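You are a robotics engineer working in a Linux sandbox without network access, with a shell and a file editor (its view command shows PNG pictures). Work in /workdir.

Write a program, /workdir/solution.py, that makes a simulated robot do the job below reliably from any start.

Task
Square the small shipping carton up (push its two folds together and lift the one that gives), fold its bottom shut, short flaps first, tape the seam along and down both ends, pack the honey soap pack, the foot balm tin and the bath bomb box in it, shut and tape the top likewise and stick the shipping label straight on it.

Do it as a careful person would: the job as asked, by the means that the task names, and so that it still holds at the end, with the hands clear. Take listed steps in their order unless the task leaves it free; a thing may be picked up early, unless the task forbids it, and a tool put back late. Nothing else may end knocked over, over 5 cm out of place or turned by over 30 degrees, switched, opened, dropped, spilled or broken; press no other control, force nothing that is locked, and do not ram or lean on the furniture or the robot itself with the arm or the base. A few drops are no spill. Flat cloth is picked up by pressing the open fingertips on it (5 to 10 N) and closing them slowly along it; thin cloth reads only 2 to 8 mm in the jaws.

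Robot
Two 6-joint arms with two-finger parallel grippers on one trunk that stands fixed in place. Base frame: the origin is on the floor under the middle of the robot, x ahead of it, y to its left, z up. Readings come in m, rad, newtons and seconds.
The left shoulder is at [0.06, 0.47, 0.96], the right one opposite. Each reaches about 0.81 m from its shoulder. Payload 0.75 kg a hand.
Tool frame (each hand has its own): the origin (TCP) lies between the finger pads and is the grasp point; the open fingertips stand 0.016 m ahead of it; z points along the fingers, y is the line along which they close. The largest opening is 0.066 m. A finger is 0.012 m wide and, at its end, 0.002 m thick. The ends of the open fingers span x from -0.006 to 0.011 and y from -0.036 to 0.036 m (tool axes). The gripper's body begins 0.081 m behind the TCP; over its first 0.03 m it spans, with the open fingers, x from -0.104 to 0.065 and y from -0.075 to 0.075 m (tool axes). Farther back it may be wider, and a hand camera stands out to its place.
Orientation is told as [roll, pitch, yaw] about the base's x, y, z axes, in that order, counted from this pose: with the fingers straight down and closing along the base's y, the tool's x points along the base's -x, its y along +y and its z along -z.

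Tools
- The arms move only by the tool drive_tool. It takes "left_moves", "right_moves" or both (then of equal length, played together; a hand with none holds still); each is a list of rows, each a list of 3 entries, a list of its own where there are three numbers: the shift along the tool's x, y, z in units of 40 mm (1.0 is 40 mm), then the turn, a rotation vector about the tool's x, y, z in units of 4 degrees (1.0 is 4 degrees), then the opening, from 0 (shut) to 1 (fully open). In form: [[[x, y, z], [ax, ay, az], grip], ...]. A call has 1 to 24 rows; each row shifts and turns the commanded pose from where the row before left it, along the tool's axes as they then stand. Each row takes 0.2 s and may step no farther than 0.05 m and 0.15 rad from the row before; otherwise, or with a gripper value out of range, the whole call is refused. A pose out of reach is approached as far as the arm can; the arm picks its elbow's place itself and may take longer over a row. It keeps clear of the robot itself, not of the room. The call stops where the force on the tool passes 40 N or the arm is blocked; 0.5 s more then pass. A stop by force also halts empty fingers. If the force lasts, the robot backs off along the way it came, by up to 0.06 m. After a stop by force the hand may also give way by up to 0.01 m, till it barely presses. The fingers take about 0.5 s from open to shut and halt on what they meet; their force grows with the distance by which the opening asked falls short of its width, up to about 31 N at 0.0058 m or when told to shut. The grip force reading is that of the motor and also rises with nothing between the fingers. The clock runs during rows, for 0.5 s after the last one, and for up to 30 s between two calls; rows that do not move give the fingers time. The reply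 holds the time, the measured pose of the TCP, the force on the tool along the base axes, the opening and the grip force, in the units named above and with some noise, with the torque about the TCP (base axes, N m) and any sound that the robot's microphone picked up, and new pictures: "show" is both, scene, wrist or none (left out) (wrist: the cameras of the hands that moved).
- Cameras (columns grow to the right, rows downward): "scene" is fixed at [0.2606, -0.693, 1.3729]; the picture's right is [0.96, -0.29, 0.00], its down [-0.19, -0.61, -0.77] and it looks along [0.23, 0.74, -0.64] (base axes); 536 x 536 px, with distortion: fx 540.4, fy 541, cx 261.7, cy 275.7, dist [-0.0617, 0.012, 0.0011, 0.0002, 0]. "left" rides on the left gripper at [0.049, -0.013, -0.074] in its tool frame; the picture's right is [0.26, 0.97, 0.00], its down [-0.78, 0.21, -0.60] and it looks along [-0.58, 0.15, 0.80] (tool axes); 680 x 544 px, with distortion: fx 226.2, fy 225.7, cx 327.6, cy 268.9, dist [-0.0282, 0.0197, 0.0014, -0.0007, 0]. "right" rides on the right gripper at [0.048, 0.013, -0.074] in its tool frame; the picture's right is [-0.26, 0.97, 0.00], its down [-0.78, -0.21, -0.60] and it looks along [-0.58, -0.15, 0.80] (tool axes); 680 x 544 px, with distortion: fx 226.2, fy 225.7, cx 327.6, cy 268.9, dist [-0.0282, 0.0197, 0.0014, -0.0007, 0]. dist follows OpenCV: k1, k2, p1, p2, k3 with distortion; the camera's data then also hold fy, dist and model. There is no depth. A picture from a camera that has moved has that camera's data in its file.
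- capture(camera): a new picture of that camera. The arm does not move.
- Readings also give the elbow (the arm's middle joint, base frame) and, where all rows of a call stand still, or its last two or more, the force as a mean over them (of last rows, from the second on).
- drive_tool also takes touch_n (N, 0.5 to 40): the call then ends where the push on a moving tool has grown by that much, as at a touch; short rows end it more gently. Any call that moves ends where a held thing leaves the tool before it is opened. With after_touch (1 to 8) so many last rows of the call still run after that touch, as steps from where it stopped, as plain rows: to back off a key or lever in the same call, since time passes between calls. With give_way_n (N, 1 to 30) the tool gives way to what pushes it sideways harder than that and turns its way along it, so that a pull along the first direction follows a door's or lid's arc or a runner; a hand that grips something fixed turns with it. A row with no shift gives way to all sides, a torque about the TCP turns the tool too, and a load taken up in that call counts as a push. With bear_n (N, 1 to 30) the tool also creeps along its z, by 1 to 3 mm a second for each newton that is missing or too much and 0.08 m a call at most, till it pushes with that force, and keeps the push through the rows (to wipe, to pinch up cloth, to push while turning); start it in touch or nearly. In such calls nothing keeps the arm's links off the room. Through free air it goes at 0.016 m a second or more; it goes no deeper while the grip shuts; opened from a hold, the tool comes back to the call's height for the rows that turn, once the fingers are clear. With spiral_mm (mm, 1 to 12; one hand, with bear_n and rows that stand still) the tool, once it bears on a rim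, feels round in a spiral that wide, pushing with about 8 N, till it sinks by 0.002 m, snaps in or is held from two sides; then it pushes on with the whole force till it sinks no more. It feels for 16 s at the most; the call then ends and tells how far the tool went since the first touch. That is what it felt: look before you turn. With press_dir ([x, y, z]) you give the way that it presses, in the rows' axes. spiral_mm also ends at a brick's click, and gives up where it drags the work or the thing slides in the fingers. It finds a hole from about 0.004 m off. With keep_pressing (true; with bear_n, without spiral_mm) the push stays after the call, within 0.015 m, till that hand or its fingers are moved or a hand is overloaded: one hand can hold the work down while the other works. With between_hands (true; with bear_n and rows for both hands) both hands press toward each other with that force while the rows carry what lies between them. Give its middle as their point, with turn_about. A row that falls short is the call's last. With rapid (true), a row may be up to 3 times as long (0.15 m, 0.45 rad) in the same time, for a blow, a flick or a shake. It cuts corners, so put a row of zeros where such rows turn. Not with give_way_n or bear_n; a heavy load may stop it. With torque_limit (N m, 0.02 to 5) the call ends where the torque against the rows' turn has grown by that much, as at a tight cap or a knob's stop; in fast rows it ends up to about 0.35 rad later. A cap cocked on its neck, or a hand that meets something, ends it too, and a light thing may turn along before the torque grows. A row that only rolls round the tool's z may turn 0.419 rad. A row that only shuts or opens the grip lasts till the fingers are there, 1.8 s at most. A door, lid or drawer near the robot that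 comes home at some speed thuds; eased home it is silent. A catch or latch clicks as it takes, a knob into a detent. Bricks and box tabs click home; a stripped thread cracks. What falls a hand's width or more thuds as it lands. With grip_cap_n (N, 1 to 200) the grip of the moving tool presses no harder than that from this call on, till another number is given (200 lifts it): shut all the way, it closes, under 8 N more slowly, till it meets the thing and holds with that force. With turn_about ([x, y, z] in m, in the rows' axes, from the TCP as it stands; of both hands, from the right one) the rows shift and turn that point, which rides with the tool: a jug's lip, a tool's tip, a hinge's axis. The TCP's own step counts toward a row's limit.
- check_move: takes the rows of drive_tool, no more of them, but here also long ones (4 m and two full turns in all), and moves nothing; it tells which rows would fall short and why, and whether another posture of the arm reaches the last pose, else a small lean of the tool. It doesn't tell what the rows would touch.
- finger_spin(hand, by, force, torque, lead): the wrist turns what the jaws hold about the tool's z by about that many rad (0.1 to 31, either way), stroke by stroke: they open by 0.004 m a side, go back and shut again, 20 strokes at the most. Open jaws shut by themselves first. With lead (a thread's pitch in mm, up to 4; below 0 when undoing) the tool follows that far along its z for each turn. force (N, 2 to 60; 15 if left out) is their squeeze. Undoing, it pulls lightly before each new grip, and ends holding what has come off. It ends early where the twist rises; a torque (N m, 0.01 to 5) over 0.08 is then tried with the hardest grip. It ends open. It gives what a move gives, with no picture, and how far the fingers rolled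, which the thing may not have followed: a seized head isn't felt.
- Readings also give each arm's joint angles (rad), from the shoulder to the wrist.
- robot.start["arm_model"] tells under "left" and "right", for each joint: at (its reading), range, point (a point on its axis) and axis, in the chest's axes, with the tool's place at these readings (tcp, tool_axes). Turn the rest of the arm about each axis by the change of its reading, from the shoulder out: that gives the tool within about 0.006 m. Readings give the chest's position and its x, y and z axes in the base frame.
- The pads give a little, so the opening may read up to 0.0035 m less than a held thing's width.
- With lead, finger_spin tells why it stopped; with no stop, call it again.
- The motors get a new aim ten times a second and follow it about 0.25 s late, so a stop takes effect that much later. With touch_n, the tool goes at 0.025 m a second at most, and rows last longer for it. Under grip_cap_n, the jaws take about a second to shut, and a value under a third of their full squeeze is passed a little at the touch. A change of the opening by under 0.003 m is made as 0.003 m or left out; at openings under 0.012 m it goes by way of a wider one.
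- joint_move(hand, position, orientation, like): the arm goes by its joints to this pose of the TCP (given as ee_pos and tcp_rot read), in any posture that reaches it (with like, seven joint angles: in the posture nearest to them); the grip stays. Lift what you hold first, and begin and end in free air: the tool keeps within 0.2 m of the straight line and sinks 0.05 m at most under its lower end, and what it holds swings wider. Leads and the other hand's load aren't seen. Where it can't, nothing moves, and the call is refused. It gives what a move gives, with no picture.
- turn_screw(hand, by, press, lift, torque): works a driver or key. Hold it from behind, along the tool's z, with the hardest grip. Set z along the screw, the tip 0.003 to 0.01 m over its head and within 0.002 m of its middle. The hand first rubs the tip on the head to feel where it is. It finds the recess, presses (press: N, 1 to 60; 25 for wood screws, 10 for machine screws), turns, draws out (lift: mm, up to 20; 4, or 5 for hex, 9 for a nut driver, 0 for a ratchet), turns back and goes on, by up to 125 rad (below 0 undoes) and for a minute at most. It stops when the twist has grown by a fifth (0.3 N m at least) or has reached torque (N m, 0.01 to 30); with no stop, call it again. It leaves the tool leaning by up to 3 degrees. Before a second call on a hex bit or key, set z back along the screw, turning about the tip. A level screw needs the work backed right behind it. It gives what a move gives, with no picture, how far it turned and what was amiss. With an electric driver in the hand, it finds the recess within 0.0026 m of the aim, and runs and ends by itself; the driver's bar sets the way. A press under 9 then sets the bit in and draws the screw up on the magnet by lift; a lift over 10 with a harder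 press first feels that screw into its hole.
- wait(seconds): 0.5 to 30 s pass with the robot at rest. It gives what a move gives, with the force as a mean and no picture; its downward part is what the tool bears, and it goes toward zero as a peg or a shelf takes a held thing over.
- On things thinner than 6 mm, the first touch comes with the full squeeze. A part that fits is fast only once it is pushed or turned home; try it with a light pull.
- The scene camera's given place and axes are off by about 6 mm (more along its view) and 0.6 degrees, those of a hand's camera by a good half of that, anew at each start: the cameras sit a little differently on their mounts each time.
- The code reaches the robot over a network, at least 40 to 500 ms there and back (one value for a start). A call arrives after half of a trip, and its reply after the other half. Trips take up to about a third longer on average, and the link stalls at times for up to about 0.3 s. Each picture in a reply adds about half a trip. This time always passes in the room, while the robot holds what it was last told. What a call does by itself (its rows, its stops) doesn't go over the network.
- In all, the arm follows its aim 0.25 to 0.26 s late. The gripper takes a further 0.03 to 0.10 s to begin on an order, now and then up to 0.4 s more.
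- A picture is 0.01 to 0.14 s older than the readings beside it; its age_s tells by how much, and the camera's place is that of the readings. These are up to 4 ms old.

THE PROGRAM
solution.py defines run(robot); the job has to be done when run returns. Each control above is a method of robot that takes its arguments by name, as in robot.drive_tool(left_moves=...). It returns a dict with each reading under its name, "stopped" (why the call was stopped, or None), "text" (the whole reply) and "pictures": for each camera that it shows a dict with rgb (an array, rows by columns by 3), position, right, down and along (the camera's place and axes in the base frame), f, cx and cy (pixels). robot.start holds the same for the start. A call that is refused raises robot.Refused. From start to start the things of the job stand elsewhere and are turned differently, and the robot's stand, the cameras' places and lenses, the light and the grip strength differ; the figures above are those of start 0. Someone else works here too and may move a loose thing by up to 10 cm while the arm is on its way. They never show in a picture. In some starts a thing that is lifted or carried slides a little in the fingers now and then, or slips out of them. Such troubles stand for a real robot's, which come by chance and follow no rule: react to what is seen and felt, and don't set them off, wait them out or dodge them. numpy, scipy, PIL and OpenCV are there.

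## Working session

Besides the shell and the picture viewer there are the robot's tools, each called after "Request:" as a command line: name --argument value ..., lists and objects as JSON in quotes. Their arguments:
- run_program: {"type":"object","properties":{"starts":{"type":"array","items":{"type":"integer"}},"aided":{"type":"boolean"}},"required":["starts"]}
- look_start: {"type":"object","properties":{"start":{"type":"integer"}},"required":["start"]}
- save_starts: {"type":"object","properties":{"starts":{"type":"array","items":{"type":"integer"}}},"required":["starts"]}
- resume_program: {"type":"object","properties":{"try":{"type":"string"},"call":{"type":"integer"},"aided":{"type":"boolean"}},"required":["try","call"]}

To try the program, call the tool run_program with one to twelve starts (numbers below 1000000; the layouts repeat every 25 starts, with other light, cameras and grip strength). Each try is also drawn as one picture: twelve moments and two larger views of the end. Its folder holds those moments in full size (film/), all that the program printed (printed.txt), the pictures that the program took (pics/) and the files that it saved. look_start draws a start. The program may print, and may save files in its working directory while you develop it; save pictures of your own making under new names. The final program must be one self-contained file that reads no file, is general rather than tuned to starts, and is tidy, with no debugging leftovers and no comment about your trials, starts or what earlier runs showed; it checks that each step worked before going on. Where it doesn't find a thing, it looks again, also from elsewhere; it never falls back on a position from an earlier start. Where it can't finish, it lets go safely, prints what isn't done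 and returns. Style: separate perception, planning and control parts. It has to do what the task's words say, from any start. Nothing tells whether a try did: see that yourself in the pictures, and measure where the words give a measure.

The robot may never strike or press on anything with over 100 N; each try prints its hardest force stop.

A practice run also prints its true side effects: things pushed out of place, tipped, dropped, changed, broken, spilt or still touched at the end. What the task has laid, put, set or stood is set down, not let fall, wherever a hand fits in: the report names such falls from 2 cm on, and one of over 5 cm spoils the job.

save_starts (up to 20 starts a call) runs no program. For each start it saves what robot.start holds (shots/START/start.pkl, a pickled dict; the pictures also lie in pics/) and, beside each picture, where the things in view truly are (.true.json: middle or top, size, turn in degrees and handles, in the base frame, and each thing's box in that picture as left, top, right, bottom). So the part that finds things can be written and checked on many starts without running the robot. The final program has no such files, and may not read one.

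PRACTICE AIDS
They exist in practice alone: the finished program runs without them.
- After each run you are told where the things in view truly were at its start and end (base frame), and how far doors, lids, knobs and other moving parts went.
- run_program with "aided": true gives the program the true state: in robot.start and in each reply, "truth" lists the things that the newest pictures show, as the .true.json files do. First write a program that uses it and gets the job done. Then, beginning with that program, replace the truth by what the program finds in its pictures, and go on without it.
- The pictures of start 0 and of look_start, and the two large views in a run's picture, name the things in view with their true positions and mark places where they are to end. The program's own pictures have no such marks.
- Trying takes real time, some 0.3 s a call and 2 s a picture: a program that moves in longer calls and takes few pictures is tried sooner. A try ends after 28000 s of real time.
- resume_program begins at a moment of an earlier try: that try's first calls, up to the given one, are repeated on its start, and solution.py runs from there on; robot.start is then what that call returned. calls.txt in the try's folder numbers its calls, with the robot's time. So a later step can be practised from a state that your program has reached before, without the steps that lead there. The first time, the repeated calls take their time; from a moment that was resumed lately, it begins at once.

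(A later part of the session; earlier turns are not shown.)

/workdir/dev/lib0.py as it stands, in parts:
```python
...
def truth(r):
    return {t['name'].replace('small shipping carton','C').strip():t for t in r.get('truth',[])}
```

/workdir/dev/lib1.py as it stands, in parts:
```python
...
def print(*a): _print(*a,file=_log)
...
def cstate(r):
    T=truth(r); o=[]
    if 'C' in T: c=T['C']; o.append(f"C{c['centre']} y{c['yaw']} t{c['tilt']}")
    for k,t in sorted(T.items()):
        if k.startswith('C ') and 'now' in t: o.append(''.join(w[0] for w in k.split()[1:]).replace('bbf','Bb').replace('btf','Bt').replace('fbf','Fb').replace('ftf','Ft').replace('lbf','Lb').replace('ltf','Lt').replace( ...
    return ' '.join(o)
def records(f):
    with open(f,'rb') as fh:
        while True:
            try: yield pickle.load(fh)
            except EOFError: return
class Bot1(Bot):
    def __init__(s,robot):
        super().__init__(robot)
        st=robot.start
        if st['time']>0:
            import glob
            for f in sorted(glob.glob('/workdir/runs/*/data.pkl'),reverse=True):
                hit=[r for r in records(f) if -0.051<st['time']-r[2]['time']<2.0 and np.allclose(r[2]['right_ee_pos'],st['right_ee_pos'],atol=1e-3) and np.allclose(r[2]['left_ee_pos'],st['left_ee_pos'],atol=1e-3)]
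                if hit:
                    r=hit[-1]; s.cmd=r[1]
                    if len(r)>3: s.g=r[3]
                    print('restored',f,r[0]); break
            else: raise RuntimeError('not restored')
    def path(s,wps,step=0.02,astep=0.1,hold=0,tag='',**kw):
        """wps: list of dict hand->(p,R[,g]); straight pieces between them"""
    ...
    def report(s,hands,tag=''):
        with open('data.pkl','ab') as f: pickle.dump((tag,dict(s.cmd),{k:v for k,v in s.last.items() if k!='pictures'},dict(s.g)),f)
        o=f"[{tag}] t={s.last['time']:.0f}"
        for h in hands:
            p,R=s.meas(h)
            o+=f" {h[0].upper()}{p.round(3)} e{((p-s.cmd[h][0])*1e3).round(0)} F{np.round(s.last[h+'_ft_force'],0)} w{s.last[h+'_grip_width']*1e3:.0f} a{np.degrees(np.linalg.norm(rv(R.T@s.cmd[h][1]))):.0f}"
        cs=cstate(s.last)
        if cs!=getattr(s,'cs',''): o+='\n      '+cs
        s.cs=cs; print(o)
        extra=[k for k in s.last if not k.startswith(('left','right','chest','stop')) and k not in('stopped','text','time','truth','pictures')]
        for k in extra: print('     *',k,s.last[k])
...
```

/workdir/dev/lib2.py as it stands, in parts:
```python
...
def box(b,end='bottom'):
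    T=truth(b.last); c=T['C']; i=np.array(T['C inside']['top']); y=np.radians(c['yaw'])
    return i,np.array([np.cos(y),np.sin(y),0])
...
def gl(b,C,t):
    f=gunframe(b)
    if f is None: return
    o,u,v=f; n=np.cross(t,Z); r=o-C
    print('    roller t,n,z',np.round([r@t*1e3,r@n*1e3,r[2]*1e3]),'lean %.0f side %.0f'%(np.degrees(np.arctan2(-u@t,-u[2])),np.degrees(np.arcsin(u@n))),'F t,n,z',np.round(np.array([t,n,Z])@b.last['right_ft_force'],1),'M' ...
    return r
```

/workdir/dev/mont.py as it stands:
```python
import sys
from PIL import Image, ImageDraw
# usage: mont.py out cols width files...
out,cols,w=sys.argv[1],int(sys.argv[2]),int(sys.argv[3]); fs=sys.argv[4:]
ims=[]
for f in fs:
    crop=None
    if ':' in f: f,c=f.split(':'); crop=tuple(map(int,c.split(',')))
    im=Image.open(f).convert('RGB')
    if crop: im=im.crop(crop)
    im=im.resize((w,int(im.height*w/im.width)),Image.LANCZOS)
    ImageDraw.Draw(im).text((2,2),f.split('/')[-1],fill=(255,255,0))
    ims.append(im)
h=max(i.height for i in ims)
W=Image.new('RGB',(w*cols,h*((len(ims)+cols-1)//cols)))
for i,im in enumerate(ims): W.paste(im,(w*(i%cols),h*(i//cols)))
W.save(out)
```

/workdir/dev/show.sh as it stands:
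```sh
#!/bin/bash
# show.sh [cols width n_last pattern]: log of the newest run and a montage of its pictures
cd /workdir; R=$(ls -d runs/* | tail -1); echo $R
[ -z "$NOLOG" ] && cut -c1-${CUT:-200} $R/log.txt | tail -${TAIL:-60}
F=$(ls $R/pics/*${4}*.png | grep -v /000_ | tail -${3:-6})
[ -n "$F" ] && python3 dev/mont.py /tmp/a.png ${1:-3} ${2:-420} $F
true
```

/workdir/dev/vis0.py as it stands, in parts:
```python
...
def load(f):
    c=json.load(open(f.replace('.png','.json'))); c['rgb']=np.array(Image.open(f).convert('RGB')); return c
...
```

```bash
mkdir -p /workdir/src; cd /workdir/src; cat > a_geo.py <<'EOF'
import numpy as np
import cv2
from scipy import ndimage
from scipy.optimize import least_squares
from scipy.spatial.transform import Rotation

# ======================================================================
# Geometry and arm kinematics
# ======================================================================

X, Y, Z = np.eye(3)
DEG = np.pi / 180
HANDS = ("left", "right")
SIDE = {"left": -1, "right": 1}
SHOULDER = {"left": np.array([0.06, 0.47, 0.96]), "right": np.array([0.06, -0.47, 0.96])}
JOINT_MIN = np.array([-3.054, -1.815, 0.035, -3.054, -1.832, -3.054])
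JOINT_MAX = np.array([3.054, 1.221, 3.106, 3.054, 2.199, 3.054])
UPPER_ARM = np.array([0.0596, 0.0, 0.3])
FOREARM = 0.3
HAND_LENGTH = 0.2
FINGERS_DOWN = np.diag([-1.0, 1.0, -1.0])
TIP = 0.016
OPEN = 0.066


class Failed(Exception):
    """A step of the job could not be done."""


def unit(v):
    v = np.asarray(v, float)
    return v / np.linalg.norm(v)


def turn(vector):
    return cv2.Rodrigues(np.asarray(vector, float))[0]


def turn_vector(matrix):
    return Rotation.from_matrix(matrix).as_rotvec()


def about_y(a):
    c, s = np.cos(a), np.sin(a)
    return np.array([[c, 0, s], [0, 1.0, 0], [-s, 0, c]])


def about_z(a):
    c, s = np.cos(a), np.sin(a)
    return np.array([[c, -s, 0], [s, c, 0], [0, 0, 1.0]])


def heading(azimuth):
    return np.array([np.cos(azimuth * DEG), np.sin(azimuth * DEG), 0.0])


def azimuth_of(v):
    return np.arctan2(v[1], v[0]) / DEG


def wrap(angle, period=360.0):
    return (angle + period / 2) % period - period / 2


def axes(z, x):
    """Tool axes with the fingers along z and the hand camera toward x."""
    z = unit(z)
    x = unit(x - z * (x @ z))
    return np.stack([x, np.cross(z, x), z], 1)


def aim(azimuth, elevation, roll=0.0):
    """Tool axes pointing along an azimuth, so many degrees below the horizon."""
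    return about_z(azimuth * DEG) @ about_y((90 + elevation) * DEG) @ about_z(roll * DEG)


def chain(hand, q):
    """Points on the six joint axes, the axes, and the TCP's place and axes."""
    s = SIDE[hand]
    waist = about_z(s * q[0])
    forearm = waist @ about_y(q[1] + q[2])
    rolled = forearm @ about_z(s * q[3])
    pitched = rolled @ about_y(q[4])
    elbow = SHOULDER[hand] + waist @ about_y(q[1]) @ UPPER_ARM
    wrist = elbow + FOREARM * forearm[:, 2]
    points = np.array([SHOULDER[hand], SHOULDER[hand], elbow, wrist, wrist, wrist])
    lines = np.array([s * Z, waist[:, 1], waist[:, 1], s * forearm[:, 2], rolled[:, 1], s * pitched[:, 2]])
    return points, lines, wrist + HAND_LENGTH * pitched[:, 2], pitched @ about_z(s * q[5])


def forward(hand, q):
    return chain(hand, q)[2:]


def postures(hand, p, R):
    """All joint angles within their ranges that put the TCP at a pose."""
    s = SIDE[hand]
    w = p - HAND_LENGTH * R[:, 2] - SHOULDER[hand]
    upper, offset = np.linalg.norm(UPPER_ARM), np.arctan2(UPPER_ARM[0], UPPER_ARM[2])
    c = (w @ w - upper ** 2 - FOREARM ** 2) / (2 * upper * FOREARM)
    if abs(c) > 1:
        return []
    bend = np.arccos(c)
    waist = np.arctan2(w[1], w[0])
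    shoulder = (np.arctan2(np.hypot(w[0], w[1]), w[2]) - offset
                - np.arctan2(FOREARM * np.sin(bend), upper + FOREARM * c))
    M = (about_z(waist) @ about_y(shoulder + bend + offset)).T @ R
    found = []
    for k in (1, -1):
        q = np.array([s * waist, shoulder, bend + offset, s * np.arctan2(k * M[1, 2], k * M[0, 2]),
                      k * np.arccos(np.clip(M[2, 2], -1, 1)), s * np.arctan2(k * M[2, 1], -k * M[2, 0])])
        if (q >= JOINT_MIN).all() and (q <= JOINT_MAX).all():
            found.append(q)
    return found


def nearest_posture(hand, p, R, near):
    found = postures(hand, p, R)
    return min(found, key=lambda q: np.abs(q - near).sum()) if found else None


class Pose:
    """An aim for one hand: TCP place and axes, opening (m) and the force it is to push with."""

    def __init__(self, p, R, width=None, push=(0, 0, 0)):
        self.p, self.R = np.array(p, float), np.array(R, float)
        self.width, self.push = width, np.array(push, float)

    def but(self, shift=(0, 0, 0), width=None, push=None):
        return Pose(self.p + shift, self.R, self.width if width is None else width,
                    self.push if push is None else push)

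    def back(self, distance):
        return self.but(-distance * self.R[:, 2])

    def turned(self, centre, vector, shift=(0, 0, 0)):
        Q = turn(vector)
        return Pose(centre + shift + Q @ (self.p - centre), Q @ self.R, self.width, Q @ self.push)

    def toward(self, other, f):
        R = self.R @ turn(turn_vector(self.R.T @ other.R) * f)
        width = self.width if other.width is None else self.width + (other.width - self.width) * f
        return Pose(self.p + (other.p - self.p) * f, R, width, self.push + (other.push - self.push) * f)

    @property
    def tip(self):
        return self.p + TIP * self.R[:, 2]


def tip_at(point, R, width=None, push=(0, 0, 0)):
    return Pose(point - TIP * R[:, 2], R, width, push)
EOF
cat > c_ctl.py <<'EOF'
from a_geo import *

# ======================================================================
# Control: soft arms with friction, driven by compensated joint aims
# ======================================================================

STIFFNESS = np.array([80.0, 240.0, 250.0, 72.0, 180.0, 31.0])
FRICTION = np.array([0.22, 0.15, 0.3, 0.15, 0.1, 0.3]) * DEG
FRICTION_PER_LOAD = np.array([0.0, 0.075, 0.03, 0.0, 0.0, 0.0]) * DEG
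SAG_PER_LOAD = np.array([0.0, 0.14, 0.16, 0.0, 0.0, 0.0]) * DEG
LINK_WEIGHTS = (9.8, 9.0, 4.9)
SETTLED = np.array([0.15, 0.15, 0.25, 0.4, 0.4, 0.6]) * DEG
ROWS_PER_CALL = 24


def joint_torques(points, lines, force, at):
    return (lines * np.cross(at - points, force)).sum(1)


class Arm:
    """One arm: where it is meant to be, and the command that keeps it there."""

    def __init__(self, hand, reading):
        self.hand = hand
        self.load = None
        self.read(reading)
        self.rest_here()
        self.pose.width = OPEN

    def read(self, reading):
        q = reading[self.hand + "_joint angles"]
        self.q = np.array([q[0], q[1], q[3], q[4], q[5], q[6]])
        self.force = np.array(reading.get(self.hand + "_mean force", reading[self.hand + "_ft_force"]))
        self.width = reading[self.hand + "_grip_width"]
        self.squeeze = reading[self.hand + "_grasp_force"]

    def rest_here(self):
        width = getattr(getattr(self, "pose", None), "width", None)
        self.aim = self.q.copy()
        self.pose = Pose(*forward(self.hand, self.q), width)
        self.sense, self.trim = np.zeros(6), np.zeros(6)
        self.sent = forward(self.hand, self.command())

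    @property
    def now(self):
        return Pose(*forward(self.hand, self.q), self.width)

    def command(self):
        """Joint command under which the arm comes to rest at its aim and pushes as asked."""
        points, lines, p, R = chain(self.hand, self.aim)
        masses = (points[2], points[3], p - 0.11 * R[:, 2])
        own = sum(joint_torques(points, lines, -w * Z, at) * (np.arange(6) < n)
                  for w, at, n in zip(LINK_WEIGHTS, masses, (2, 3, 6)))
        outer = joint_torques(points, lines, -self.pose.push, p)
        if self.load is not None:
            outer += joint_torques(points, lines, -self.load[0] * Z, p + R @ self.load[1])
        friction = FRICTION + FRICTION_PER_LOAD * np.abs(own + outer)
        return self.aim - SAG_PER_LOAD * own - outer / STIFFNESS + self.sense * friction + self.trim

    def row(self, pose, q=None):
        """Advance the aim to a nearby pose; the drive_tool row that does so."""
        if q is None:
            q = nearest_posture(self.hand, pose.p, pose.R, self.aim)
        if q is None or np.abs(q - self.aim).max() > 1.2:
            raise Failed(f"the {self.hand} hand cannot reach {pose.p.round(3)}")
        step = q - self.aim
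        self.sense = np.clip(self.sense + step / (0.15 * DEG), -1, 1)
        self.trim = self.trim * np.exp(-np.abs(step[:3]).sum() / 0.5)
        self.aim, self.pose = q, pose
        p, R = forward(self.hand, self.command())
        shift, twist = self.sent[1].T @ (p - self.sent[0]), turn_vector(self.sent[1].T @ R)
        f = min(1.0, 0.049 / (np.linalg.norm(shift) + 1e-9), 0.148 / (np.linalg.norm(twist) + 1e-9))
        self.sent = (self.sent[0] + self.sent[1] @ shift * f, self.sent[1] @ turn(twist * f))
        return [(shift * f / 0.04).tolist(), (twist * f / DEG / 4).tolist(), float(np.clip(pose.width / OPEN, 0, 1))]

    def correct(self):
        """Shift the command by what the joints lack; whether any did."""
        lack = self.aim - self.q
        off = np.abs(lack) > SETTLED
        self.trim = self.trim + lack * off * np.where(lack * self.sense < 0, 0.6, 1.0)
        self.sense = np.where(off, np.sign(lack), self.sense)
        return off.any()


class Control:
    """Moves the two hands through poses."""

    def __init__(self, robot):
        self.robot = robot
        self.reading = robot.start
        self.arm = {hand: Arm(hand, robot.start) for hand in HANDS}
        self.heard = []

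    def take(self, reading):
        self.reading = reading
        for arm in self.arm.values():
            arm.read(reading)
        if reading.get("heard"):
            self.heard.append(str(reading["heard"]))
        return reading

    def send(self, rows, **options):
        count = len(next(iter(rows.values())))
        for i in range(0, count, ROWS_PER_CALL):
            part = {hand + "_moves": r[i:i + ROWS_PER_CALL] for hand, r in rows.items()}
            if self.take(self.robot.drive_tool(**part, **options))["stopped"]:
                return False
        return True

    def follow(self, way, step=0.02, angle=0.1, hold=0, **options):
        """Go through waypoints ({hand: Pose}) in straight pieces; whether the end was reached."""
        hands = [hand for hand in HANDS if any(hand in point for point in way)]
        rows = {hand: [] for hand in hands}
        for point in way:
            ends = {hand: (self.arm[hand].pose, point.get(hand, self.arm[hand].pose)) for hand in hands}
            size = max(max(np.linalg.norm(b.p - a.p) / step, np.linalg.norm(turn_vector(a.R.T @ b.R)) / angle)
                       for a, b in ends.values())
            count = max(1, int(np.ceil(size - 1e-6)))
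            for i in range(count):
                for hand, (a, b) in ends.items():
                    rows[hand].append(self.arm[hand].row(a.toward(b, (i + 1) / count)))
        for hand in hands:
            rows[hand] += [self.arm[hand].row(self.arm[hand].pose) for _ in range(hold)]
        return self.send(rows, **options)

    def go(self, step=0.02, hold=0, **poses):
        if not self.follow([poses], step=step, hold=hold):
            raise Failed("a move was stopped: " + self.reading["stopped"])

    def settle(self, *hands, tries=2):
        """In free air, work off what sag and friction have left."""
        for _ in range(tries):
            late = [hand for hand in hands if self.arm[hand].correct()]
            if not late:
                return
            self.send({hand: [self.arm[hand].row(self.arm[hand].pose) for _ in range(2)] for hand in late})

    def swing(self, hand, pose, like=None):
        """Go by the joints, through free air; this also tells the robot's command afresh."""
        arm = self.arm[hand]
        q = nearest_posture(hand, pose.p, pose.R, arm.aim if like is None else like)
        if q is None:
            raise Failed(f"the {hand} hand cannot reach {pose.p.round(3)}")
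        arm.sense = np.clip(arm.sense + (q - arm.aim) / (0.5 * DEG), -1, 1)
        arm.aim, arm.trim, arm.pose = q, np.zeros(6), pose.but(width=arm.pose.width)
        c = arm.command()
        arm.sent = p, R = forward(hand, c)
        self.take(self.robot.joint_move(
            hand=hand, position=p.tolist(), orientation=Rotation.from_matrix(R @ FINGERS_DOWN).as_euler("xyz").tolist(),
            like=[c[0], c[1], 0.0, c[2], c[3], c[4], c[5]]))
EOF
cat > ../dev/lib3.py <<'EOF'
"""dev wrapper round src/*: logging, call counting, checkpoints"""
import sys,os,glob,pickle,builtins,warnings; warnings.filterwarnings('ignore')
sys.path.insert(0,'/workdir/src'); sys.path.insert(0,'/workdir/dev')
from c_ctl import *
import lib1
from lib1 import cstate,records,truth,print
import lib0
class Dev(Control):
    def __init__(s,robot):
        super().__init__(robot); st=robot.start; s.cs=''
        if st['time']>0:
            for f in sorted(glob.glob('/workdir/runs/*/data.pkl'),reverse=True):
                hit=[r for r in records(f) if -0.051<st['time']-r[2]['time']<2.5 and np.allclose(r[2]['right_ee_pos'],st['right_ee_pos'],atol=1.5e-3) and np.allclose(r[2]['left_ee_pos'],st['left_ee_pos'],atol=1.5e-3)]
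                if hit:
                    r=hit[-1]; print('restored',f,r[0])
                    if len(r)>4: s.arm=r[4]; s.take(st)
                    else:
                        for h in HANDS: s.arm[h].sent=r[1][h]; s.arm[h].pose.width=r[3][h]*OPEN
                    break
            else: raise RuntimeError('not restored')
    @property
    def last(s): return s.reading
    def meas(s,h): n=s.arm[h].now; return n.p,n.R
    def send(s,rows,**o):
        ok=super().send(rows,**o); s.report(list(rows)); return ok
    def swing(s,hand,pose,like=None):
        super().swing(hand,pose,like); s.report([hand],'swing')
    def report(s,hands,tag=''):
        r=s.reading; tag=tag or getattr(s,'tag','')
        with open('data.pkl','ab') as f: pickle.dump((tag,{h:s.arm[h].sent for h in HANDS},{k:v for k,v in r.items() if k!='pictures'},{h:s.arm[h].pose.width/OPEN for h in HANDS},s.arm),f)
        if getattr(s,'quiet',False): return
        o=f"[{tag}] t={r['time']:.0f}"
        for h in hands:
            a=s.arm[h]; n=a.now
            o+=f" {h[0].upper()}{n.p.round(3)} e{((n.p-a.pose.p)*1e3).round(0)} F{np.round(a.force,0)} w{a.width*1e3:.0f} a{np.linalg.norm(turn_vector(n.R.T@a.pose.R))/DEG:.1f}"
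        if r['stopped']: o+=' STOP '+r['stopped'][:80]
        if r.get('heard'): o+=' HEARD '+str(r['heard'])
        cs=cstate(r)
        if cs!=s.cs: o+='\n      '+cs
        s.cs=cs; print(o)
    def cap(s,c):
        r=s.robot.capture(camera=c); s.take(r); cs=cstate(r)
        if cs!=s.cs: print('   cap',cs)
        s.cs=cs; return r
from lib2 import flap,box,gunframe,gl
import lib2
def gunpose(*a,**k): return Pose(*lib2.gunpose(*a,**k),0.0)
def forkpose(*a,**k): p,R,g=lib2.forkpose(*a,**k); return Pose(p,R,g*OPEN)
EOF
cd ..; cat > solution.py <<'EOF'
import os,sys,time
sys.path.insert(0,'/workdir/dev')
from lib3 import *
def run(robot):
    b=Dev(robot)
    c,d=box(b); n=np.cross(Z,d); t=-d; C=np.array([c[0],c[1],0.919])
    A=b.arm['right']; A.load=(4.5,np.array([-0.065,0,0.05]))
    off=np.zeros(3)
    def G(s,z,l,F=(0,0)): return gunpose(C+s*t+z*Z+off,t,l,beta=55).but(push=F[0]*t+F[1]*Z)
    b.swing('right',G(-0.16,-0.01,-5)); gl(b,C,t)
    b.go(right=G(-0.145,-0.045,-12),hold=1); b.settle('right'); r=gl(b,C,t)
    off+=-0.145*t-0.045*Z-r; print('off',off)
    b.go(right=G(-0.145,-0.045,-12),hold=1); b.settle('right'); r=gl(b,C,t)
    b.tag='in'
    b.go(right=G(-0.126,-0.045,-12),hold=1,step=0.005); gl(b,C,t)
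    b.go(right=G(-0.126,-0.045,-12,(2.5,0)),hold=1,step=0.005); gl(b,C,t)
    b.tag='up'
    for z in (-0.03,-0.015,0.0):
        b.go(right=G(-0.126,z,-12,(2.5,0)),hold=1,step=0.005); gl(b,C,t)
    b.tag='over'
    for s,z,l,F in ((-0.123,0.009,-12,(2,-1)),(-0.114,0.013,-10,(1,-2)),(-0.1,0.012,-5,(1,-4)),(-0.08,0.012,0,(1,-5)),(-0.06,0.012,0,(1,-5))):
        b.go(right=G(s,z,l,F),hold=1,step=0.005); gl(b,C,t)
    b.cap('scene'); b.cap('left'); print(sorted(truth(b.last)))
EOF
```

```text
(no output)
```

Request:
resume_program --try "runs/044_start2" --call 163 --aided true

```text
start 2: the program crashed; ended at 361 s after 18 calls; force stops 0; side effects: gift carton back bottom is still touched; gift carton front bottom is still touched; gift gun is still touched; picture: runs/047_start2/film.png
truly, at the start (base frame, m): small shipping carton middle [0.445, -0.145, 0.742], turned -90.0 degrees; honey soap pack middle [0.461, 0.181, 0.754], turned 15.0 degrees; small shipping carton inside top [0.4, -0.145, 0.818], turned -90.0 degrees; foot balm tin middle [0.426, 0.086, 0.756], turned -16.0 degrees; bath bomb box middle [0.329, 0.103, 0.761], turned 121.0 degrees; shipping label middle [0.585, 0.125, 0.815], turned -90.0 degrees; small shipping carton left bottom flap middle [0.36, -0.11, 0.748], turned to 0.0 degrees (shut 90.0, open 0.0); small shipping carton front bottom flap middle [0.356, -0.145, 0.742], turned to 0.0 degrees (shut 90.0, open 0.0); small shipping carton back bottom flap middle [0.356, -0.295, 0.751], turned to 0.0 degrees (shut 90.0, open 0.0); small shipping carton left wall middle [0.445, -0.11, 0.748], turned to 2.0 degrees (shut 90.0, open 0.0); small shipping carton back wall middle [0.445, -0.295, 0.751], turned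 to 178.0 degrees (shut 90.0, open 0.0); label feeder middle [0.611, 0.125, 0.777], turned -90.0 degrees; small shipping carton left top flap middle [0.53, -0.11, 0.748], turned to 0.0 degrees (shut 90.0, open 0.0); small shipping carton front top flap middle [0.534, -0.145, 0.742], turned to 0.0 degrees (shut 90.0, open 0.0); small shipping carton back top flap middle [0.534, -0.295, 0.751], turned to 0.0 degrees (shut 90.0, open 0.0)
truly, at the end (base frame, m): small shipping carton middle [0.358, -0.111, 0.866], turned -25.0 degrees; honey soap pack middle [0.461, 0.181, 0.754], turned 15.0 degrees; small shipping carton inside top [0.39, -0.041, 0.911], turned -25.0 degrees; foot balm tin middle [0.424, 0.104, 0.756], turned -15.0 degrees; bath bomb box middle [0.329, 0.11, 0.761], turned 118.0 degrees; shipping label middle [0.585, 0.125, 0.815], turned -90.0 degrees; small shipping carton left bottom flap middle [0.322, -0.009, 0.909], turned to 96.5 degrees (shut 90.0, open 0.0); small shipping carton front bottom flap middle [0.374, -0.076, 0.917], turned to 89.8 degrees (shut 90.0, open 0.0); small shipping carton left wall middle [0.287, 0.006, 0.866], turned to 90.6 degrees (shut 90.0, open 0.0); small shipping carton back bottom flap middle [0.404, -0.005, 0.917], turned to 90.7 degrees (shut 90.0, open 0.0); blue tape gun middle [0.514, -0.113, 1.072], turned -15.0 degrees; small shipping carton back wall middle [0.42, 0.03, 0.866], turned to 89.4 degrees (shut 90.0, open 0.0); small shipping carton right bottom flap middle [0.456, -0.072, 0.91], turned to 94.1 degrees (shut 90.0, open 0.0); small shipping carton left top flap middle [0.288, 0.006, 0.781], turned to 1.0 degrees (shut 90.0, open 0.0); small shipping carton front top flap middle [0.358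, -0.109, 0.778], turned to 2.1 degrees (shut 90.0, open 0.0); small shipping carton right wall middle [0.491, -0.087, 0.866], turned to 90.6 degrees (shut 90.0, open 0.0)
truly, parts that move: small shipping carton left bottom flap turns from 90 (shut) to 0 (open) degrees: 0 at the start, 0 to 96.6 on the way, 96.5 at the end; small shipping carton front bottom flap turns from 90 (shut) to 0 (open) degrees: 0 at the start, 0 to 89.8 on the way, 89.8 at the end; small shipping carton back bottom flap turns from 90 (shut) to 0 (open) degrees: 0 at the start, 0 to 90.7 on the way, 90.7 at the end; small shipping carton left wall turns from 90 (shut) to 0 (open) degrees: 2 at the start, 2 to 90.7 on the way, 90.6 at the end; small shipping carton back wall turns from 90 (shut) to 0 (open) degrees: 178 at the start, 89.3 to 178 on the way, 89.4 at the end; small shipping carton left top flap turns from 90 (shut) to 0 (open) degrees: 0 at the start, 0 to 1 on the way, 1 at the end; small shipping carton front top flap turns from 90 (shut) to 0 (open) degrees: 0 at the start, 0 to 2.1 on the way, 2.1 at the end; small shipping carton back top flap turns from 90 (shut) to 0 (open) degrees: 0 at the start, 0 to 0 on the way, 0 at the end
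Traceback (most recent call last):
  File "solution.py", line 23, in run
    b.cap('scene'); b.cap('left'); print(sorted(truth(b.last)))
    ~~~~~^^^^^^^^^
  File "/workdir/dev/lib3.py", line 42, in cap
    r=s.robot.capture(camera=c); s.take(r); cs=cstate(r)
                                 ~~~~~~^^^
  File "/workdir/src/c_ctl.py", line 97, in take
    arm.read(reading)
    ~~~~~~~~^^^^^^^^^
  File "/workdir/src/c_ctl.py", line 31, in read
    q = reading[self.hand + "_joint angles"]
        ~~~~~~~^^^^^^^^^^^^^^^^^^^^^^^^^^^^^
KeyError: 'left_joint angles'
```

```bash
cd /workdir; TAIL=65 dev/show.sh 2 600 2
```

```text
runs/047_start2
restored /workdir/runs/044_start2/data.pkl tilt
[swing] t=336 R[ 0.581 -0.132  1.103] e[ 0. -2.  1.] F[ 5.  1. -2.] w22 a0.7
      C[0.358, -0.111, 0.866] y-25.0 t90 Bb=91 bw=89 Fb=90 Ft=2 Lb=96 Lt=1 lw=91 Rb=94 rw=91
    roller t,n,z [-162.   -5.   -9.] lean -6 side 2 F t,n,z [-3.9  3.2 -2.5] M [0.   0.01 0.03]
[] t=338 R[ 0.586 -0.133  1.058] e[-2.  0. -2.] F[-1.  0. -3.] w22 a0.5
[] t=339 R[ 0.589 -0.134  1.058] e[ 2. -1. -2.] F[-3. -1. -5.] w22 a0.6
[] t=340 R[ 0.59  -0.134  1.063] e[ 2. -1.  4.] F[ 4.  1. -4.] w22 a0.9
    roller t,n,z [-148.   -2.  -40.] lean -13 side 2 F t,n,z [-2.7  2.6 -4. ] M [0.04 0.01 0.04]
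off [-0.0021  0.0037 -0.0052]
[] t=341 R[ 0.586 -0.13   1.058] e[ 1. -0.  3.] F[ 4.  2. -3.] w22 a0.7
[] t=342 R[ 0.586 -0.128  1.052] e[ 0.  1. -2.] F[ 0.  0. -4.] w22 a0.2
[] t=344 R[ 0.585 -0.128  1.055] e[-1.  2.  1.] F[-4. -1. -5.] w22 a0.6
    roller t,n,z [-140.    1.  -48.] lean -13 side 2 F t,n,z [ 2.9 -2.3 -4.6] M [-0.06 -0.01 -0.02]
[in] t=345 R[ 0.571 -0.122  1.057] e[ 2. -1.  3.] F[ 5.  2. -4.] w22 a0.5
    roller t,n,z [-126.   -1.  -46.] lean -13 side 2 F t,n,z [-3.5  3.7 -4. ] M [ 0.04 -0.03  0.  ]
[in] t=346 R[ 0.57  -0.122  1.056] e[ 2. -1.  2.] F[ 5. -0. -4.] w22 a0.8
    roller t,n,z [-124.   -1.  -46.] lean -13 side 2 F t,n,z [-4.2  1.9 -3.6] M [-0.04 -0.35 -0.03]
[up] t=348 R[ 0.568 -0.121  1.071] e[-0.  1.  2.] F[ 3. -1. -5.] w22 a1.1
    roller t,n,z [-125.    0.  -33.] lean -12 side 2 F t,n,z [-3.4  0.7 -5.4] M [-0.07 -0.36 -0.04]
[up] t=350 R[ 0.568 -0.121  1.087] e[-1.  0.  2.] F[ 2. -0. -6.] w22 a1.2
    roller t,n,z [-124.   -3.  -17.] lean -12 side 2 F t,n,z [-2.2  0.8 -5.6] M [-0.06 -0.41 -0.02]
[up] t=351 R[ 0.566 -0.119  1.107] e[-3.  2.  7.] F[-1. -1. -5.] w22 a1.0
    roller t,n,z [-121.    2.    3.] lean -12 side 3 F t,n,z [ 0.5 -1.6 -4.8] M [-0.03 -0.19  0.05]
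[over] t=352 R[ 0.563 -0.117  1.11 ] e[-3.  3.  2.] F[ 1. -0. -5.] w22 a0.9
    roller t,n,z [-117.   -0.    6.] lean -13 side 2 F t,n,z [-1.3  0.1 -4.8] M [-0.04 -0.17 -0.02]
[over] t=354 R[ 0.555 -0.117  1.114] e[ 4. -3. -1.] F[ 6.  1. -3.] w22 a0.7
    roller t,n,z [-117.   -6.    6.] lean -11 side 1 F t,n,z [-4.8  3.2 -3.2] M [ 0.01 -0.2  -0.01]
[over] t=357 R[ 0.535 -0.112  1.119] e[ 11. -11.  -0.] F[8. 0. 0.] w22 a1.9 HEARD rip
    roller t,n,z [-117.   -7.    6.] lean -4 side 2 F t,n,z [-6.8  3.4  0.4] M [-0.06 -0.55  0.04]
[over] t=359 R[ 0.504 -0.098  1.127] e[ 14. -13.   4.] F[8. 0. 2.] w22 a2.8
    roller t,n,z [-117.   -7.    6.] lean 5 side 2 F t,n,z [-7.1  3.3  2.1] M [-0.04 -0.79  0.11]
[over] t=361 R[ 0.489 -0.092  1.128] e[ 17. -16.   5.] F[7. 0. 3.] w23 a3.6
    roller t,n,z [-118.   -7.    5.] lean 10 side 2 F t,n,z [-6.3  3.   3.4] M [-0.05 -1.    0.04]
```

View /tmp/a.png

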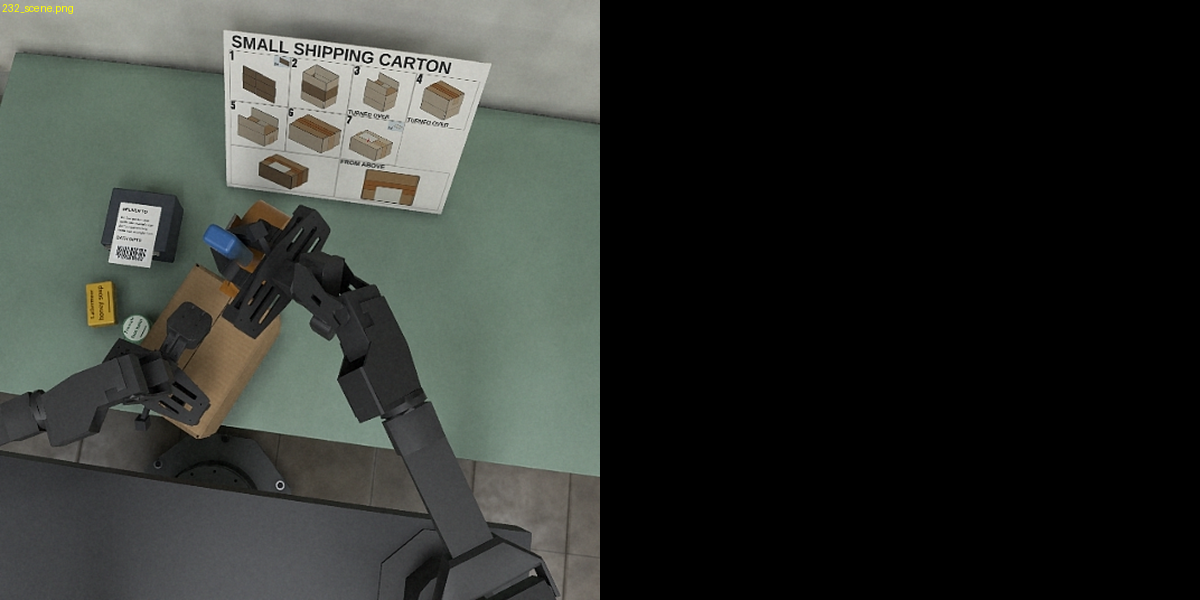

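```bash
cd /workdir; sed -i 's/r=s.robot.capture(camera=c); s.take(r); cs=cstate(r)/r=s.robot.capture(camera=c); s.reading={**s.reading,**r}; cs=cstate(r)/' dev/lib3.py
cat > solution.py <<'EOF'
import os,sys,time
sys.path.insert(0,'/workdir/dev')
from lib3 import *
def run(robot):
    b=Dev(robot)
    c,d=box(b); n=np.cross(Z,d); t=-d; C=np.array([c[0],c[1],0.919])
    A=b.arm['right']; A.load=(4.5,np.array([-0.065,0,0.05]))
    off=np.array([0,0.002,-0.001])
    def G(s,z,l,F=(0,0)): return gunpose(C+s*t+z*Z+off,t,l,beta=55).but(push=F[0]*t+F[1]*Z)
    b.swing('right',G(-0.16,-0.01,-5)); gl(b,C,t)
    b.go(right=G(-0.145,-0.045,-12),hold=1); r=gl(b,C,t)
    b.tag='in'
    b.go(right=G(-0.126,-0.045,-12,(2.5,0)),hold=1,step=0.005); gl(b,C,t)
    b.tag='up'
    for z in (-0.02,0.0):
        b.go(right=G(-0.126,z,-12,(2.5,0)),hold=1,step=0.005); gl(b,C,t)
    b.tag='over'
    for s,z,l,F in ((-0.126,0.02,-12,(0,1)),(-0.11,0.022,-12,(0,1)),(-0.095,0.016,-12,(1,0)),(-0.085,0.012,-12,(1,-3)),(-0.065,0.012,-12,(2,-3)),(-0.045,0.012,-12,(2,-3))):
        b.go(right=G(s,z,l,F),hold=1,step=0.005); gl(b,C,t)
    b.cap('scene'); b.cap('left')
    b.tag='lift'
    for s,z,l in ((-0.045,0.03,-12),(-0.045,0.05,-12),(-0.08,0.07,-12),(-0.14,0.07,-5)):
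        b.go(right=G(s,z,l),hold=1,step=0.005); gl(b,C,t); 
        if z>0.04: b.cap('left')
    b.go(right=A.pose.but(-0.1*n),hold=1); b.cap('scene'); b.cap('left'); print(sorted(truth(b.last)))
EOF
```

```text
(no output)
```

Request:
resume_program --try "runs/044_start2" --call 163 --aided true

```text
start 2: the program ran to its end; ended at 367 s after 23 calls; force stops 0; side effects: gift carton back bottom is still touched; gift carton front bottom is still touched; gift gun is still touched; picture: runs/048_start2/film.png
truly, at the start (base frame, m): small shipping carton middle [0.445, -0.145, 0.742], turned -90.0 degrees; honey soap pack middle [0.461, 0.181, 0.754], turned 15.0 degrees; small shipping carton inside top [0.4, -0.145, 0.818], turned -90.0 degrees; foot balm tin middle [0.426, 0.086, 0.756], turned -16.0 degrees; bath bomb box middle [0.329, 0.103, 0.761], turned 121.0 degrees; shipping label middle [0.585, 0.125, 0.815], turned -90.0 degrees; small shipping carton left bottom flap middle [0.36, -0.11, 0.748], turned to 0.0 degrees (shut 90.0, open 0.0); small shipping carton front bottom flap middle [0.356, -0.145, 0.742], turned to 0.0 degrees (shut 90.0, open 0.0); small shipping carton back bottom flap middle [0.356, -0.295, 0.751], turned to 0.0 degrees (shut 90.0, open 0.0); small shipping carton left wall middle [0.445, -0.11, 0.748], turned to 2.0 degrees (shut 90.0, open 0.0); small shipping carton back wall middle [0.445, -0.295, 0.751], turned to 178.0 degrees (shut 90.0, open 0.0); label feeder middle [0.611, 0.125, 0.777], turned -90.0 degrees; small shipping carton left top flap middle [0.53, -0.11, 0.748], turned to 0.0 degrees (shut 90.0, open 0.0); small shipping carton front top flap middle [0.534, -0.145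, 0.742], turned to 0.0 degrees (shut 90.0, open 0.0); small shipping carton back top flap middle [0.534, -0.295, 0.751], turned to 0.0 degrees (shut 90.0, open 0.0)
truly, at the end (base frame, m): small shipping carton middle [0.358, -0.111, 0.866], turned -25.0 degrees; honey soap pack middle [0.461, 0.181, 0.754], turned 15.0 degrees; small shipping carton inside top [0.39, -0.041, 0.911], turned -25.0 degrees; foot balm tin middle [0.424, 0.104, 0.756], turned -15.0 degrees; bath bomb box middle [0.329, 0.11, 0.761], turned 118.0 degrees; shipping label middle [0.585, 0.125, 0.815], turned -90.0 degrees; small shipping carton left bottom flap middle [0.322, -0.009, 0.909], turned to 96.5 degrees (shut 90.0, open 0.0); small shipping carton front bottom flap middle [0.374, -0.076, 0.917], turned to 89.7 degrees (shut 90.0, open 0.0); small shipping carton left wall middle [0.287, 0.006, 0.866], turned to 90.6 degrees (shut 90.0, open 0.0); small shipping carton back bottom flap middle [0.404, -0.005, 0.917], turned to 90.7 degrees (shut 90.0, open 0.0); blue tape gun middle [0.53, -0.225, 1.123], turned 144.0 degrees; small shipping carton back wall middle [0.42, 0.03, 0.866], turned to 89.4 degrees (shut 90.0, open 0.0); small shipping carton right bottom flap middle [0.456, -0.072, 0.91], turned to 94.1 degrees (shut 90.0, open 0.0); small shipping carton left top flap middle [0.288, 0.006, 0.781], turned to 1.0 degrees (shut 90.0, open 0.0); small shipping carton front top flap middle [0.358, -0.109, 0.778], turned to 2.1 degrees (shut 90.0, open 0.0); small shipping carton right wall middle [0.491, -0.087, 0.866], turned to 90.6 degrees (shut 90.0, open 0.0)
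truly, parts that move: small shipping carton left bottom flap turns from 90 (shut) to 0 (open) degrees: 0 at the start, 0 to 96.6 on the way, 96.5 at the end; small shipping carton front bottom flap turns from 90 (shut) to 0 (open) degrees: 0 at the start, 0 to 89.8 on the way, 89.7 at the end; small shipping carton back bottom flap turns from 90 (shut) to 0 (open) degrees: 0 at the start, 0 to 90.7 on the way, 90.7 at the end; small shipping carton left wall turns from 90 (shut) to 0 (open) degrees: 2 at the start, 2 to 90.7 on the way, 90.6 at the end; small shipping carton back wall turns from 90 (shut) to 0 (open) degrees: 178 at the start, 89.3 to 178 on the way, 89.4 at the end; small shipping carton left top flap turns from 90 (shut) to 0 (open) degrees: 0 at the start, 0 to 1 on the way, 1 at the end; small shipping carton front top flap turns from 90 (shut) to 0 (open) degrees: 0 at the start, 0 to 2.1 on the way, 2.1 at the end; small shipping carton back top flap turns from 90 (shut) to 0 (open) degrees: 0 at the start, 0 to 0 on the way, 0 at the end
```

```bash
cd /workdir; TAIL=65 dev/show.sh 3 500 7
```

```text
runs/048_start2
restored /workdir/runs/044_start2/data.pkl tilt
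[swing] t=336 R[ 0.58  -0.129  1.101] e[ 0. -2. -0.] F[ 5.  1. -2.] w22 a0.4
      C[0.358, -0.111, 0.866] y-25.0 t90 Bb=91 bw=89 Fb=90 Ft=2 Lb=96 Lt=1 lw=91 Rb=94 rw=91
    roller t,n,z [-159.   -4.  -10.] lean -6 side 2 F t,n,z [-3.9  3.4 -2.4] M [0.   0.01 0.03]
[] t=338 R[ 0.586 -0.131  1.056] e[-2.  1. -2.] F[-0.  0. -3.] w22 a0.4
    roller t,n,z [-143.   -3.  -46.] lean -13 side 2 F t,n,z [ 0.5  0.3 -2.7] M [ 0.   -0.04 -0.01]
[in] t=339 R[ 0.569 -0.122  1.062] e[-2.  2.  3.] F[ 6.  1. -4.] w22 a1.0
    roller t,n,z [-126.   -1.  -43.] lean -13 side 2 F t,n,z [-5.3  3.7 -4. ] M [-0.05 -0.31 -0.02]
[up] t=341 R[ 0.569 -0.121  1.088] e[-2.  2.  4.] F[ 2.  0. -6.] w22 a1.0
    roller t,n,z [-125.   -1.  -17.] lean -13 side 2 F t,n,z [-2.1  1.3 -6.3] M [-0.09 -0.31 -0.01]
[up] t=343 R[ 0.565 -0.117  1.108] e[-5.  6.  4.] F[-2. -2. -4.] w22 a1.2
    roller t,n,z [-118.    0.    5.] lean -13 side 2 F t,n,z [ 1.2 -2.6 -4.5] M [ 0.01 -0.06  0.04]
[over] t=345 R[ 0.568 -0.119  1.125] e[-2.  4.  1.] F[-4. -1. -6.] w22 a0.7
    roller t,n,z [-121.   -2.   20.] lean -13 side 1 F t,n,z [ 3.4 -2.6 -5.7] M [-0.06 -0.04  0.  ]
[over] t=347 R[ 0.556 -0.117  1.128] e[-0. -1.  2.] F[ 4.  3. -3.] w22 a0.3
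    roller t,n,z [-108.   -3.   25.] lean -13 side 2 F t,n,z [-2.4  4.  -2.9] M [0.02 0.02 0.02]
[over] t=348 R[ 0.54  -0.108  1.12 ] e[-2.  2.  0.] F[ 5.  2. -2.] w22 a0.5
    roller t,n,z [-90.  -4.  17.] lean -13 side 1 F t,n,z [-3.6  4.  -1.9] M [0.02 0.   0.  ]
[over] t=350 R[ 0.531 -0.104  1.115] e[-3.  2. -0.] F[ 2.  1. -2.] w22 a0.5
    roller t,n,z [-79.  -3.  13.] lean -14 side 2 F t,n,z [-1.6  1.7 -1.6] M [ 0.03  0.09 -0.02]
[over] t=352 R[ 0.511 -0.093  1.116] e[-5.  5. -0.] F[ 4.  2. -0.] w22 a0.7
    roller t,n,z [-56.  -0.  12.] lean -14 side 2 F t,n,z [-2.8  3.  -0.2] M [-0.01  0.17  0.05]
[over] t=354 R[ 0.492 -0.083  1.115] e[-5.  6. -1.] F[ 3.  2. -0.] w22 a0.8
    roller t,n,z [-35.  -1.  11.] lean -14 side 2 F t,n,z [-2.1  3.  -0.2] M [0.07 0.17 0.05]
[lift] t=356 R[ 0.494 -0.086  1.136] e[-3.  3.  2.] F[-1. -1. -5.] w22 a0.5
    roller t,n,z [-39.  -1.  33.] lean -13 side 2 F t,n,z [ 0.8 -1.4 -5. ] M [-0.06 -0.01  0.  ]
[lift] t=358 R[ 0.495 -0.086  1.153] e[-2.  3. -1.] F[-4. -2. -6.] w22 a0.2
    roller t,n,z [-41.  -2.  48.] lean -13 side 1 F t,n,z [ 3.  -3.4 -6.1] M [-0.13 -0.03  0.  ]
[lift] t=361 R[ 0.529 -0.103  1.174] e[ 0.  1. -0.] F[-5. -1. -7.] w22 a0.3
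    roller t,n,z [-79.  -3.  68.] lean -13 side 1 F t,n,z [ 3.7 -3.  -6.6] M [-0.06 -0.04  0.  ]
[lift] t=364 R[ 0.565 -0.12   1.182] e[ 3. -1.  0.] F[-0. -0. -4.] w22 a0.5
    roller t,n,z [-142.   -4.   67.] lean -6 side 2 F t,n,z [-0.1 -0.5 -4. ] M [0.02 0.08 0.04]
[lift] t=366 R[ 0.522 -0.211  1.181] e[ 2. -2. -0.] F[ 4.  1. -3.] w22 a0.5
['C', 'C back bottom flap', 'C back wall', 'C front bottom flap', 'C front top flap', 'C inside', 'C left bottom flap', 'C left top flap', 'C left wall', 'C right bottom flap', 'C right wall', 'bath b
```

View /tmp/a.png

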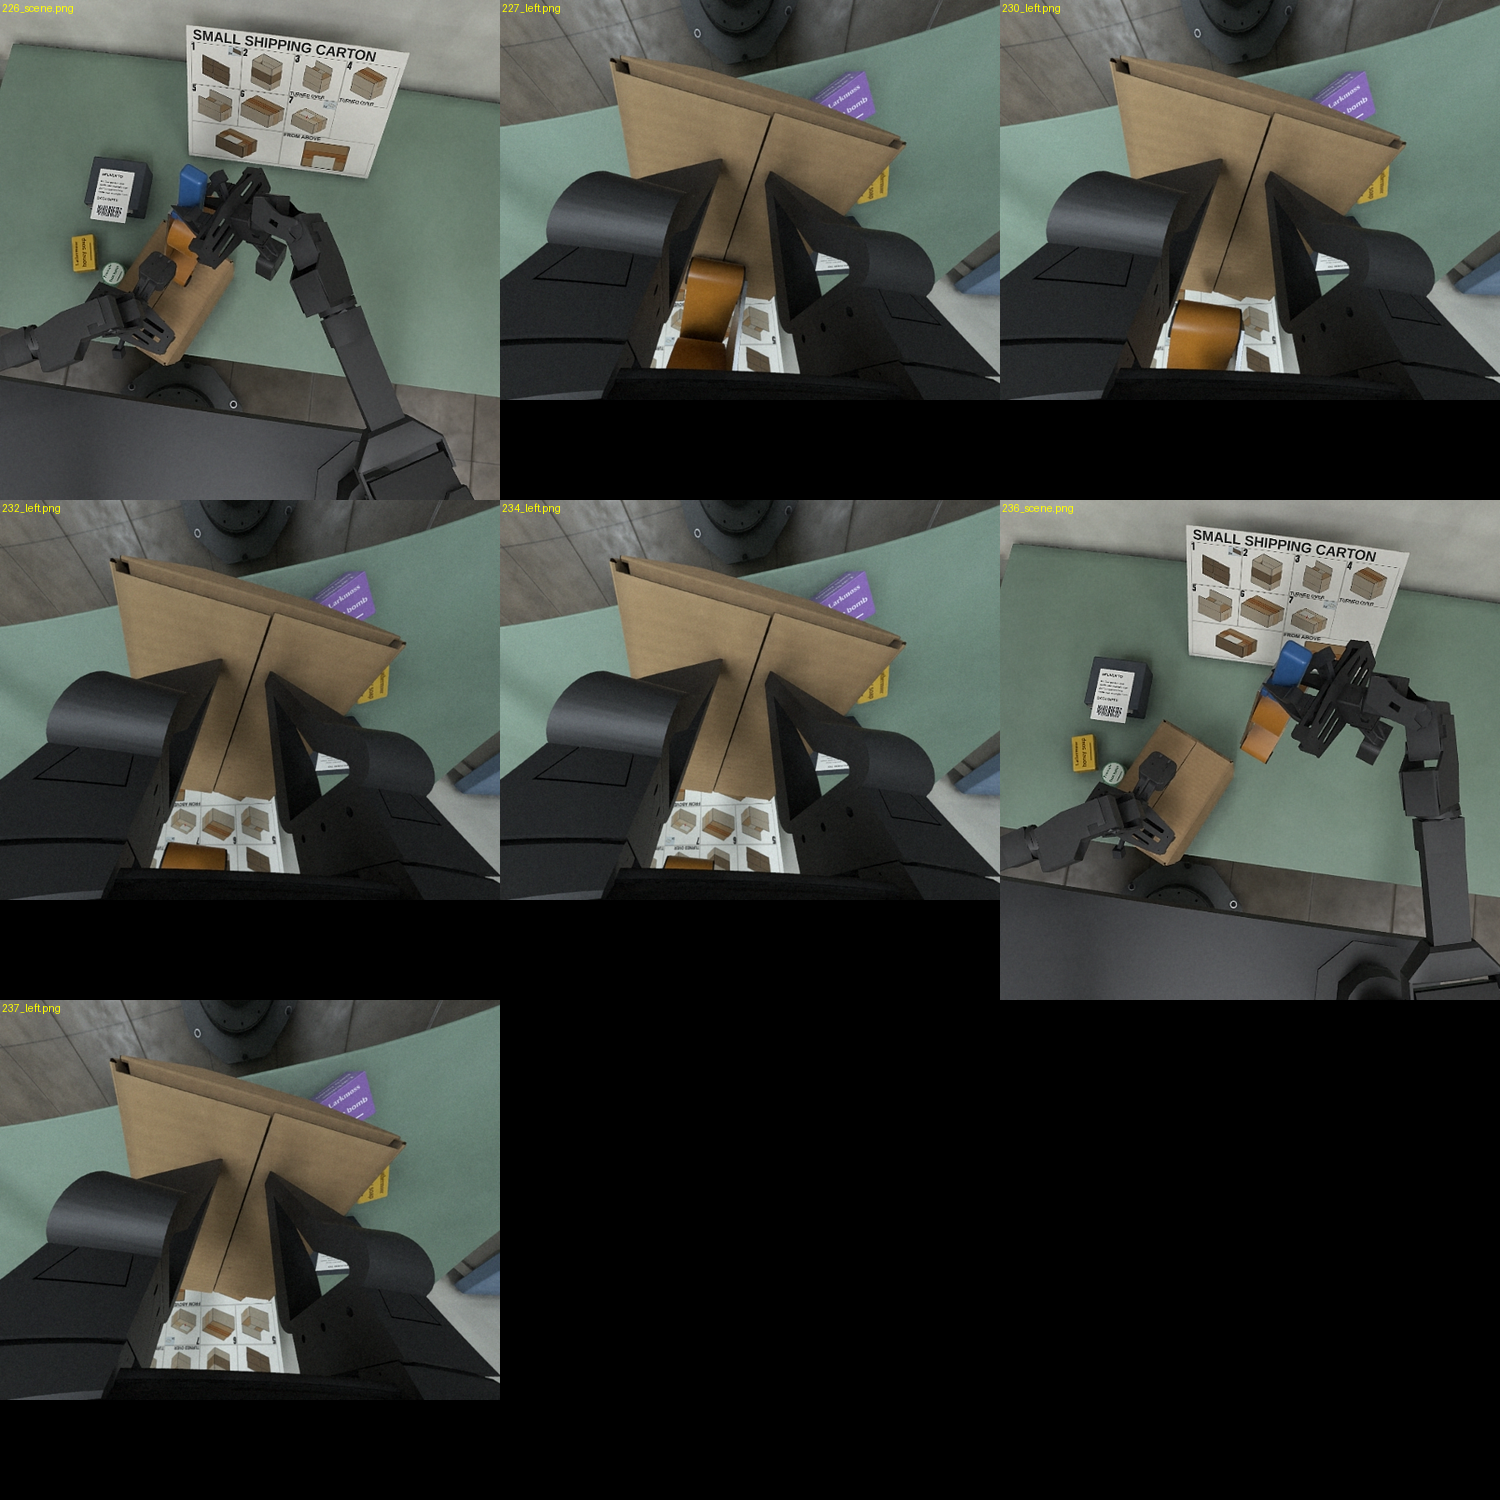

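```bash
cd /workdir; cat > solution.py <<'EOF'
import os,sys,time
sys.path.insert(0,'/workdir/dev')
from lib3 import *
def run(robot):
    b=Dev(robot)
    c,d=box(b); n=np.cross(Z,d); t=-d; C=np.array([c[0],c[1],0.919])
    A=b.arm['right']; A.load=(4.5,np.array([-0.065,0,0.05]))
    off=np.array([0,0.002,-0.001])
    def G(s,z,l,F=(0,0)): return gunpose(C+(s+0.005*F[0])*t+z*Z+off,t,l,beta=55).but(push=F[0]*t+F[1]*Z)
    b.swing('right',G(-0.16,-0.01,-5))
    b.go(right=G(-0.145,-0.04,-15),hold=1); r=gl(b,C,t)
    b.tag='in'
    for F in (2,3,4,5,6):
        b.go(right=G(-0.126,-0.04,-15,(F,0)),hold=1,step=0.005); gl(b,C,t)
    b.tag='up'
    for z in (-0.03,-0.02,-0.01):
        b.go(right=G(-0.126,z,-15,(6,0)),hold=1,step=0.005); gl(b,C,t)
    b.cap('left')
    b.tag='over'
    for s,z,l,F in ((-0.126,0.0,-15,(4,0)),(-0.126,0.016,-12,(1,0)),(-0.11,0.018,-12,(1,0)),(-0.105,0.012,-8,(1,-8)),(-0.085,0.012,-5,(1,-8)),(-0.07,0.012,0,(1,-8)),(-0.055,0.012,0,(1,-8))):
        b.go(right=G(s,z,l,F),hold=1,step=0.005); gl(b,C,t)
    b.cap('scene'); b.cap('left')
    b.tag='lift'
    for s,z,l in ((-0.05,0.03,0),(-0.05,0.05,0),(-0.08,0.07,0),(-0.14,0.07,0)):
        b.go(right=G(s,z,l),hold=1,step=0.005); gl(b,C,t); 
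        if z>0.04: b.cap('left')
    b.go(right=A.pose.but(-0.1*n),hold=1); b.cap('scene'); print(sorted(truth(b.last))[10:])
EOF
```

```text
(no output)
```

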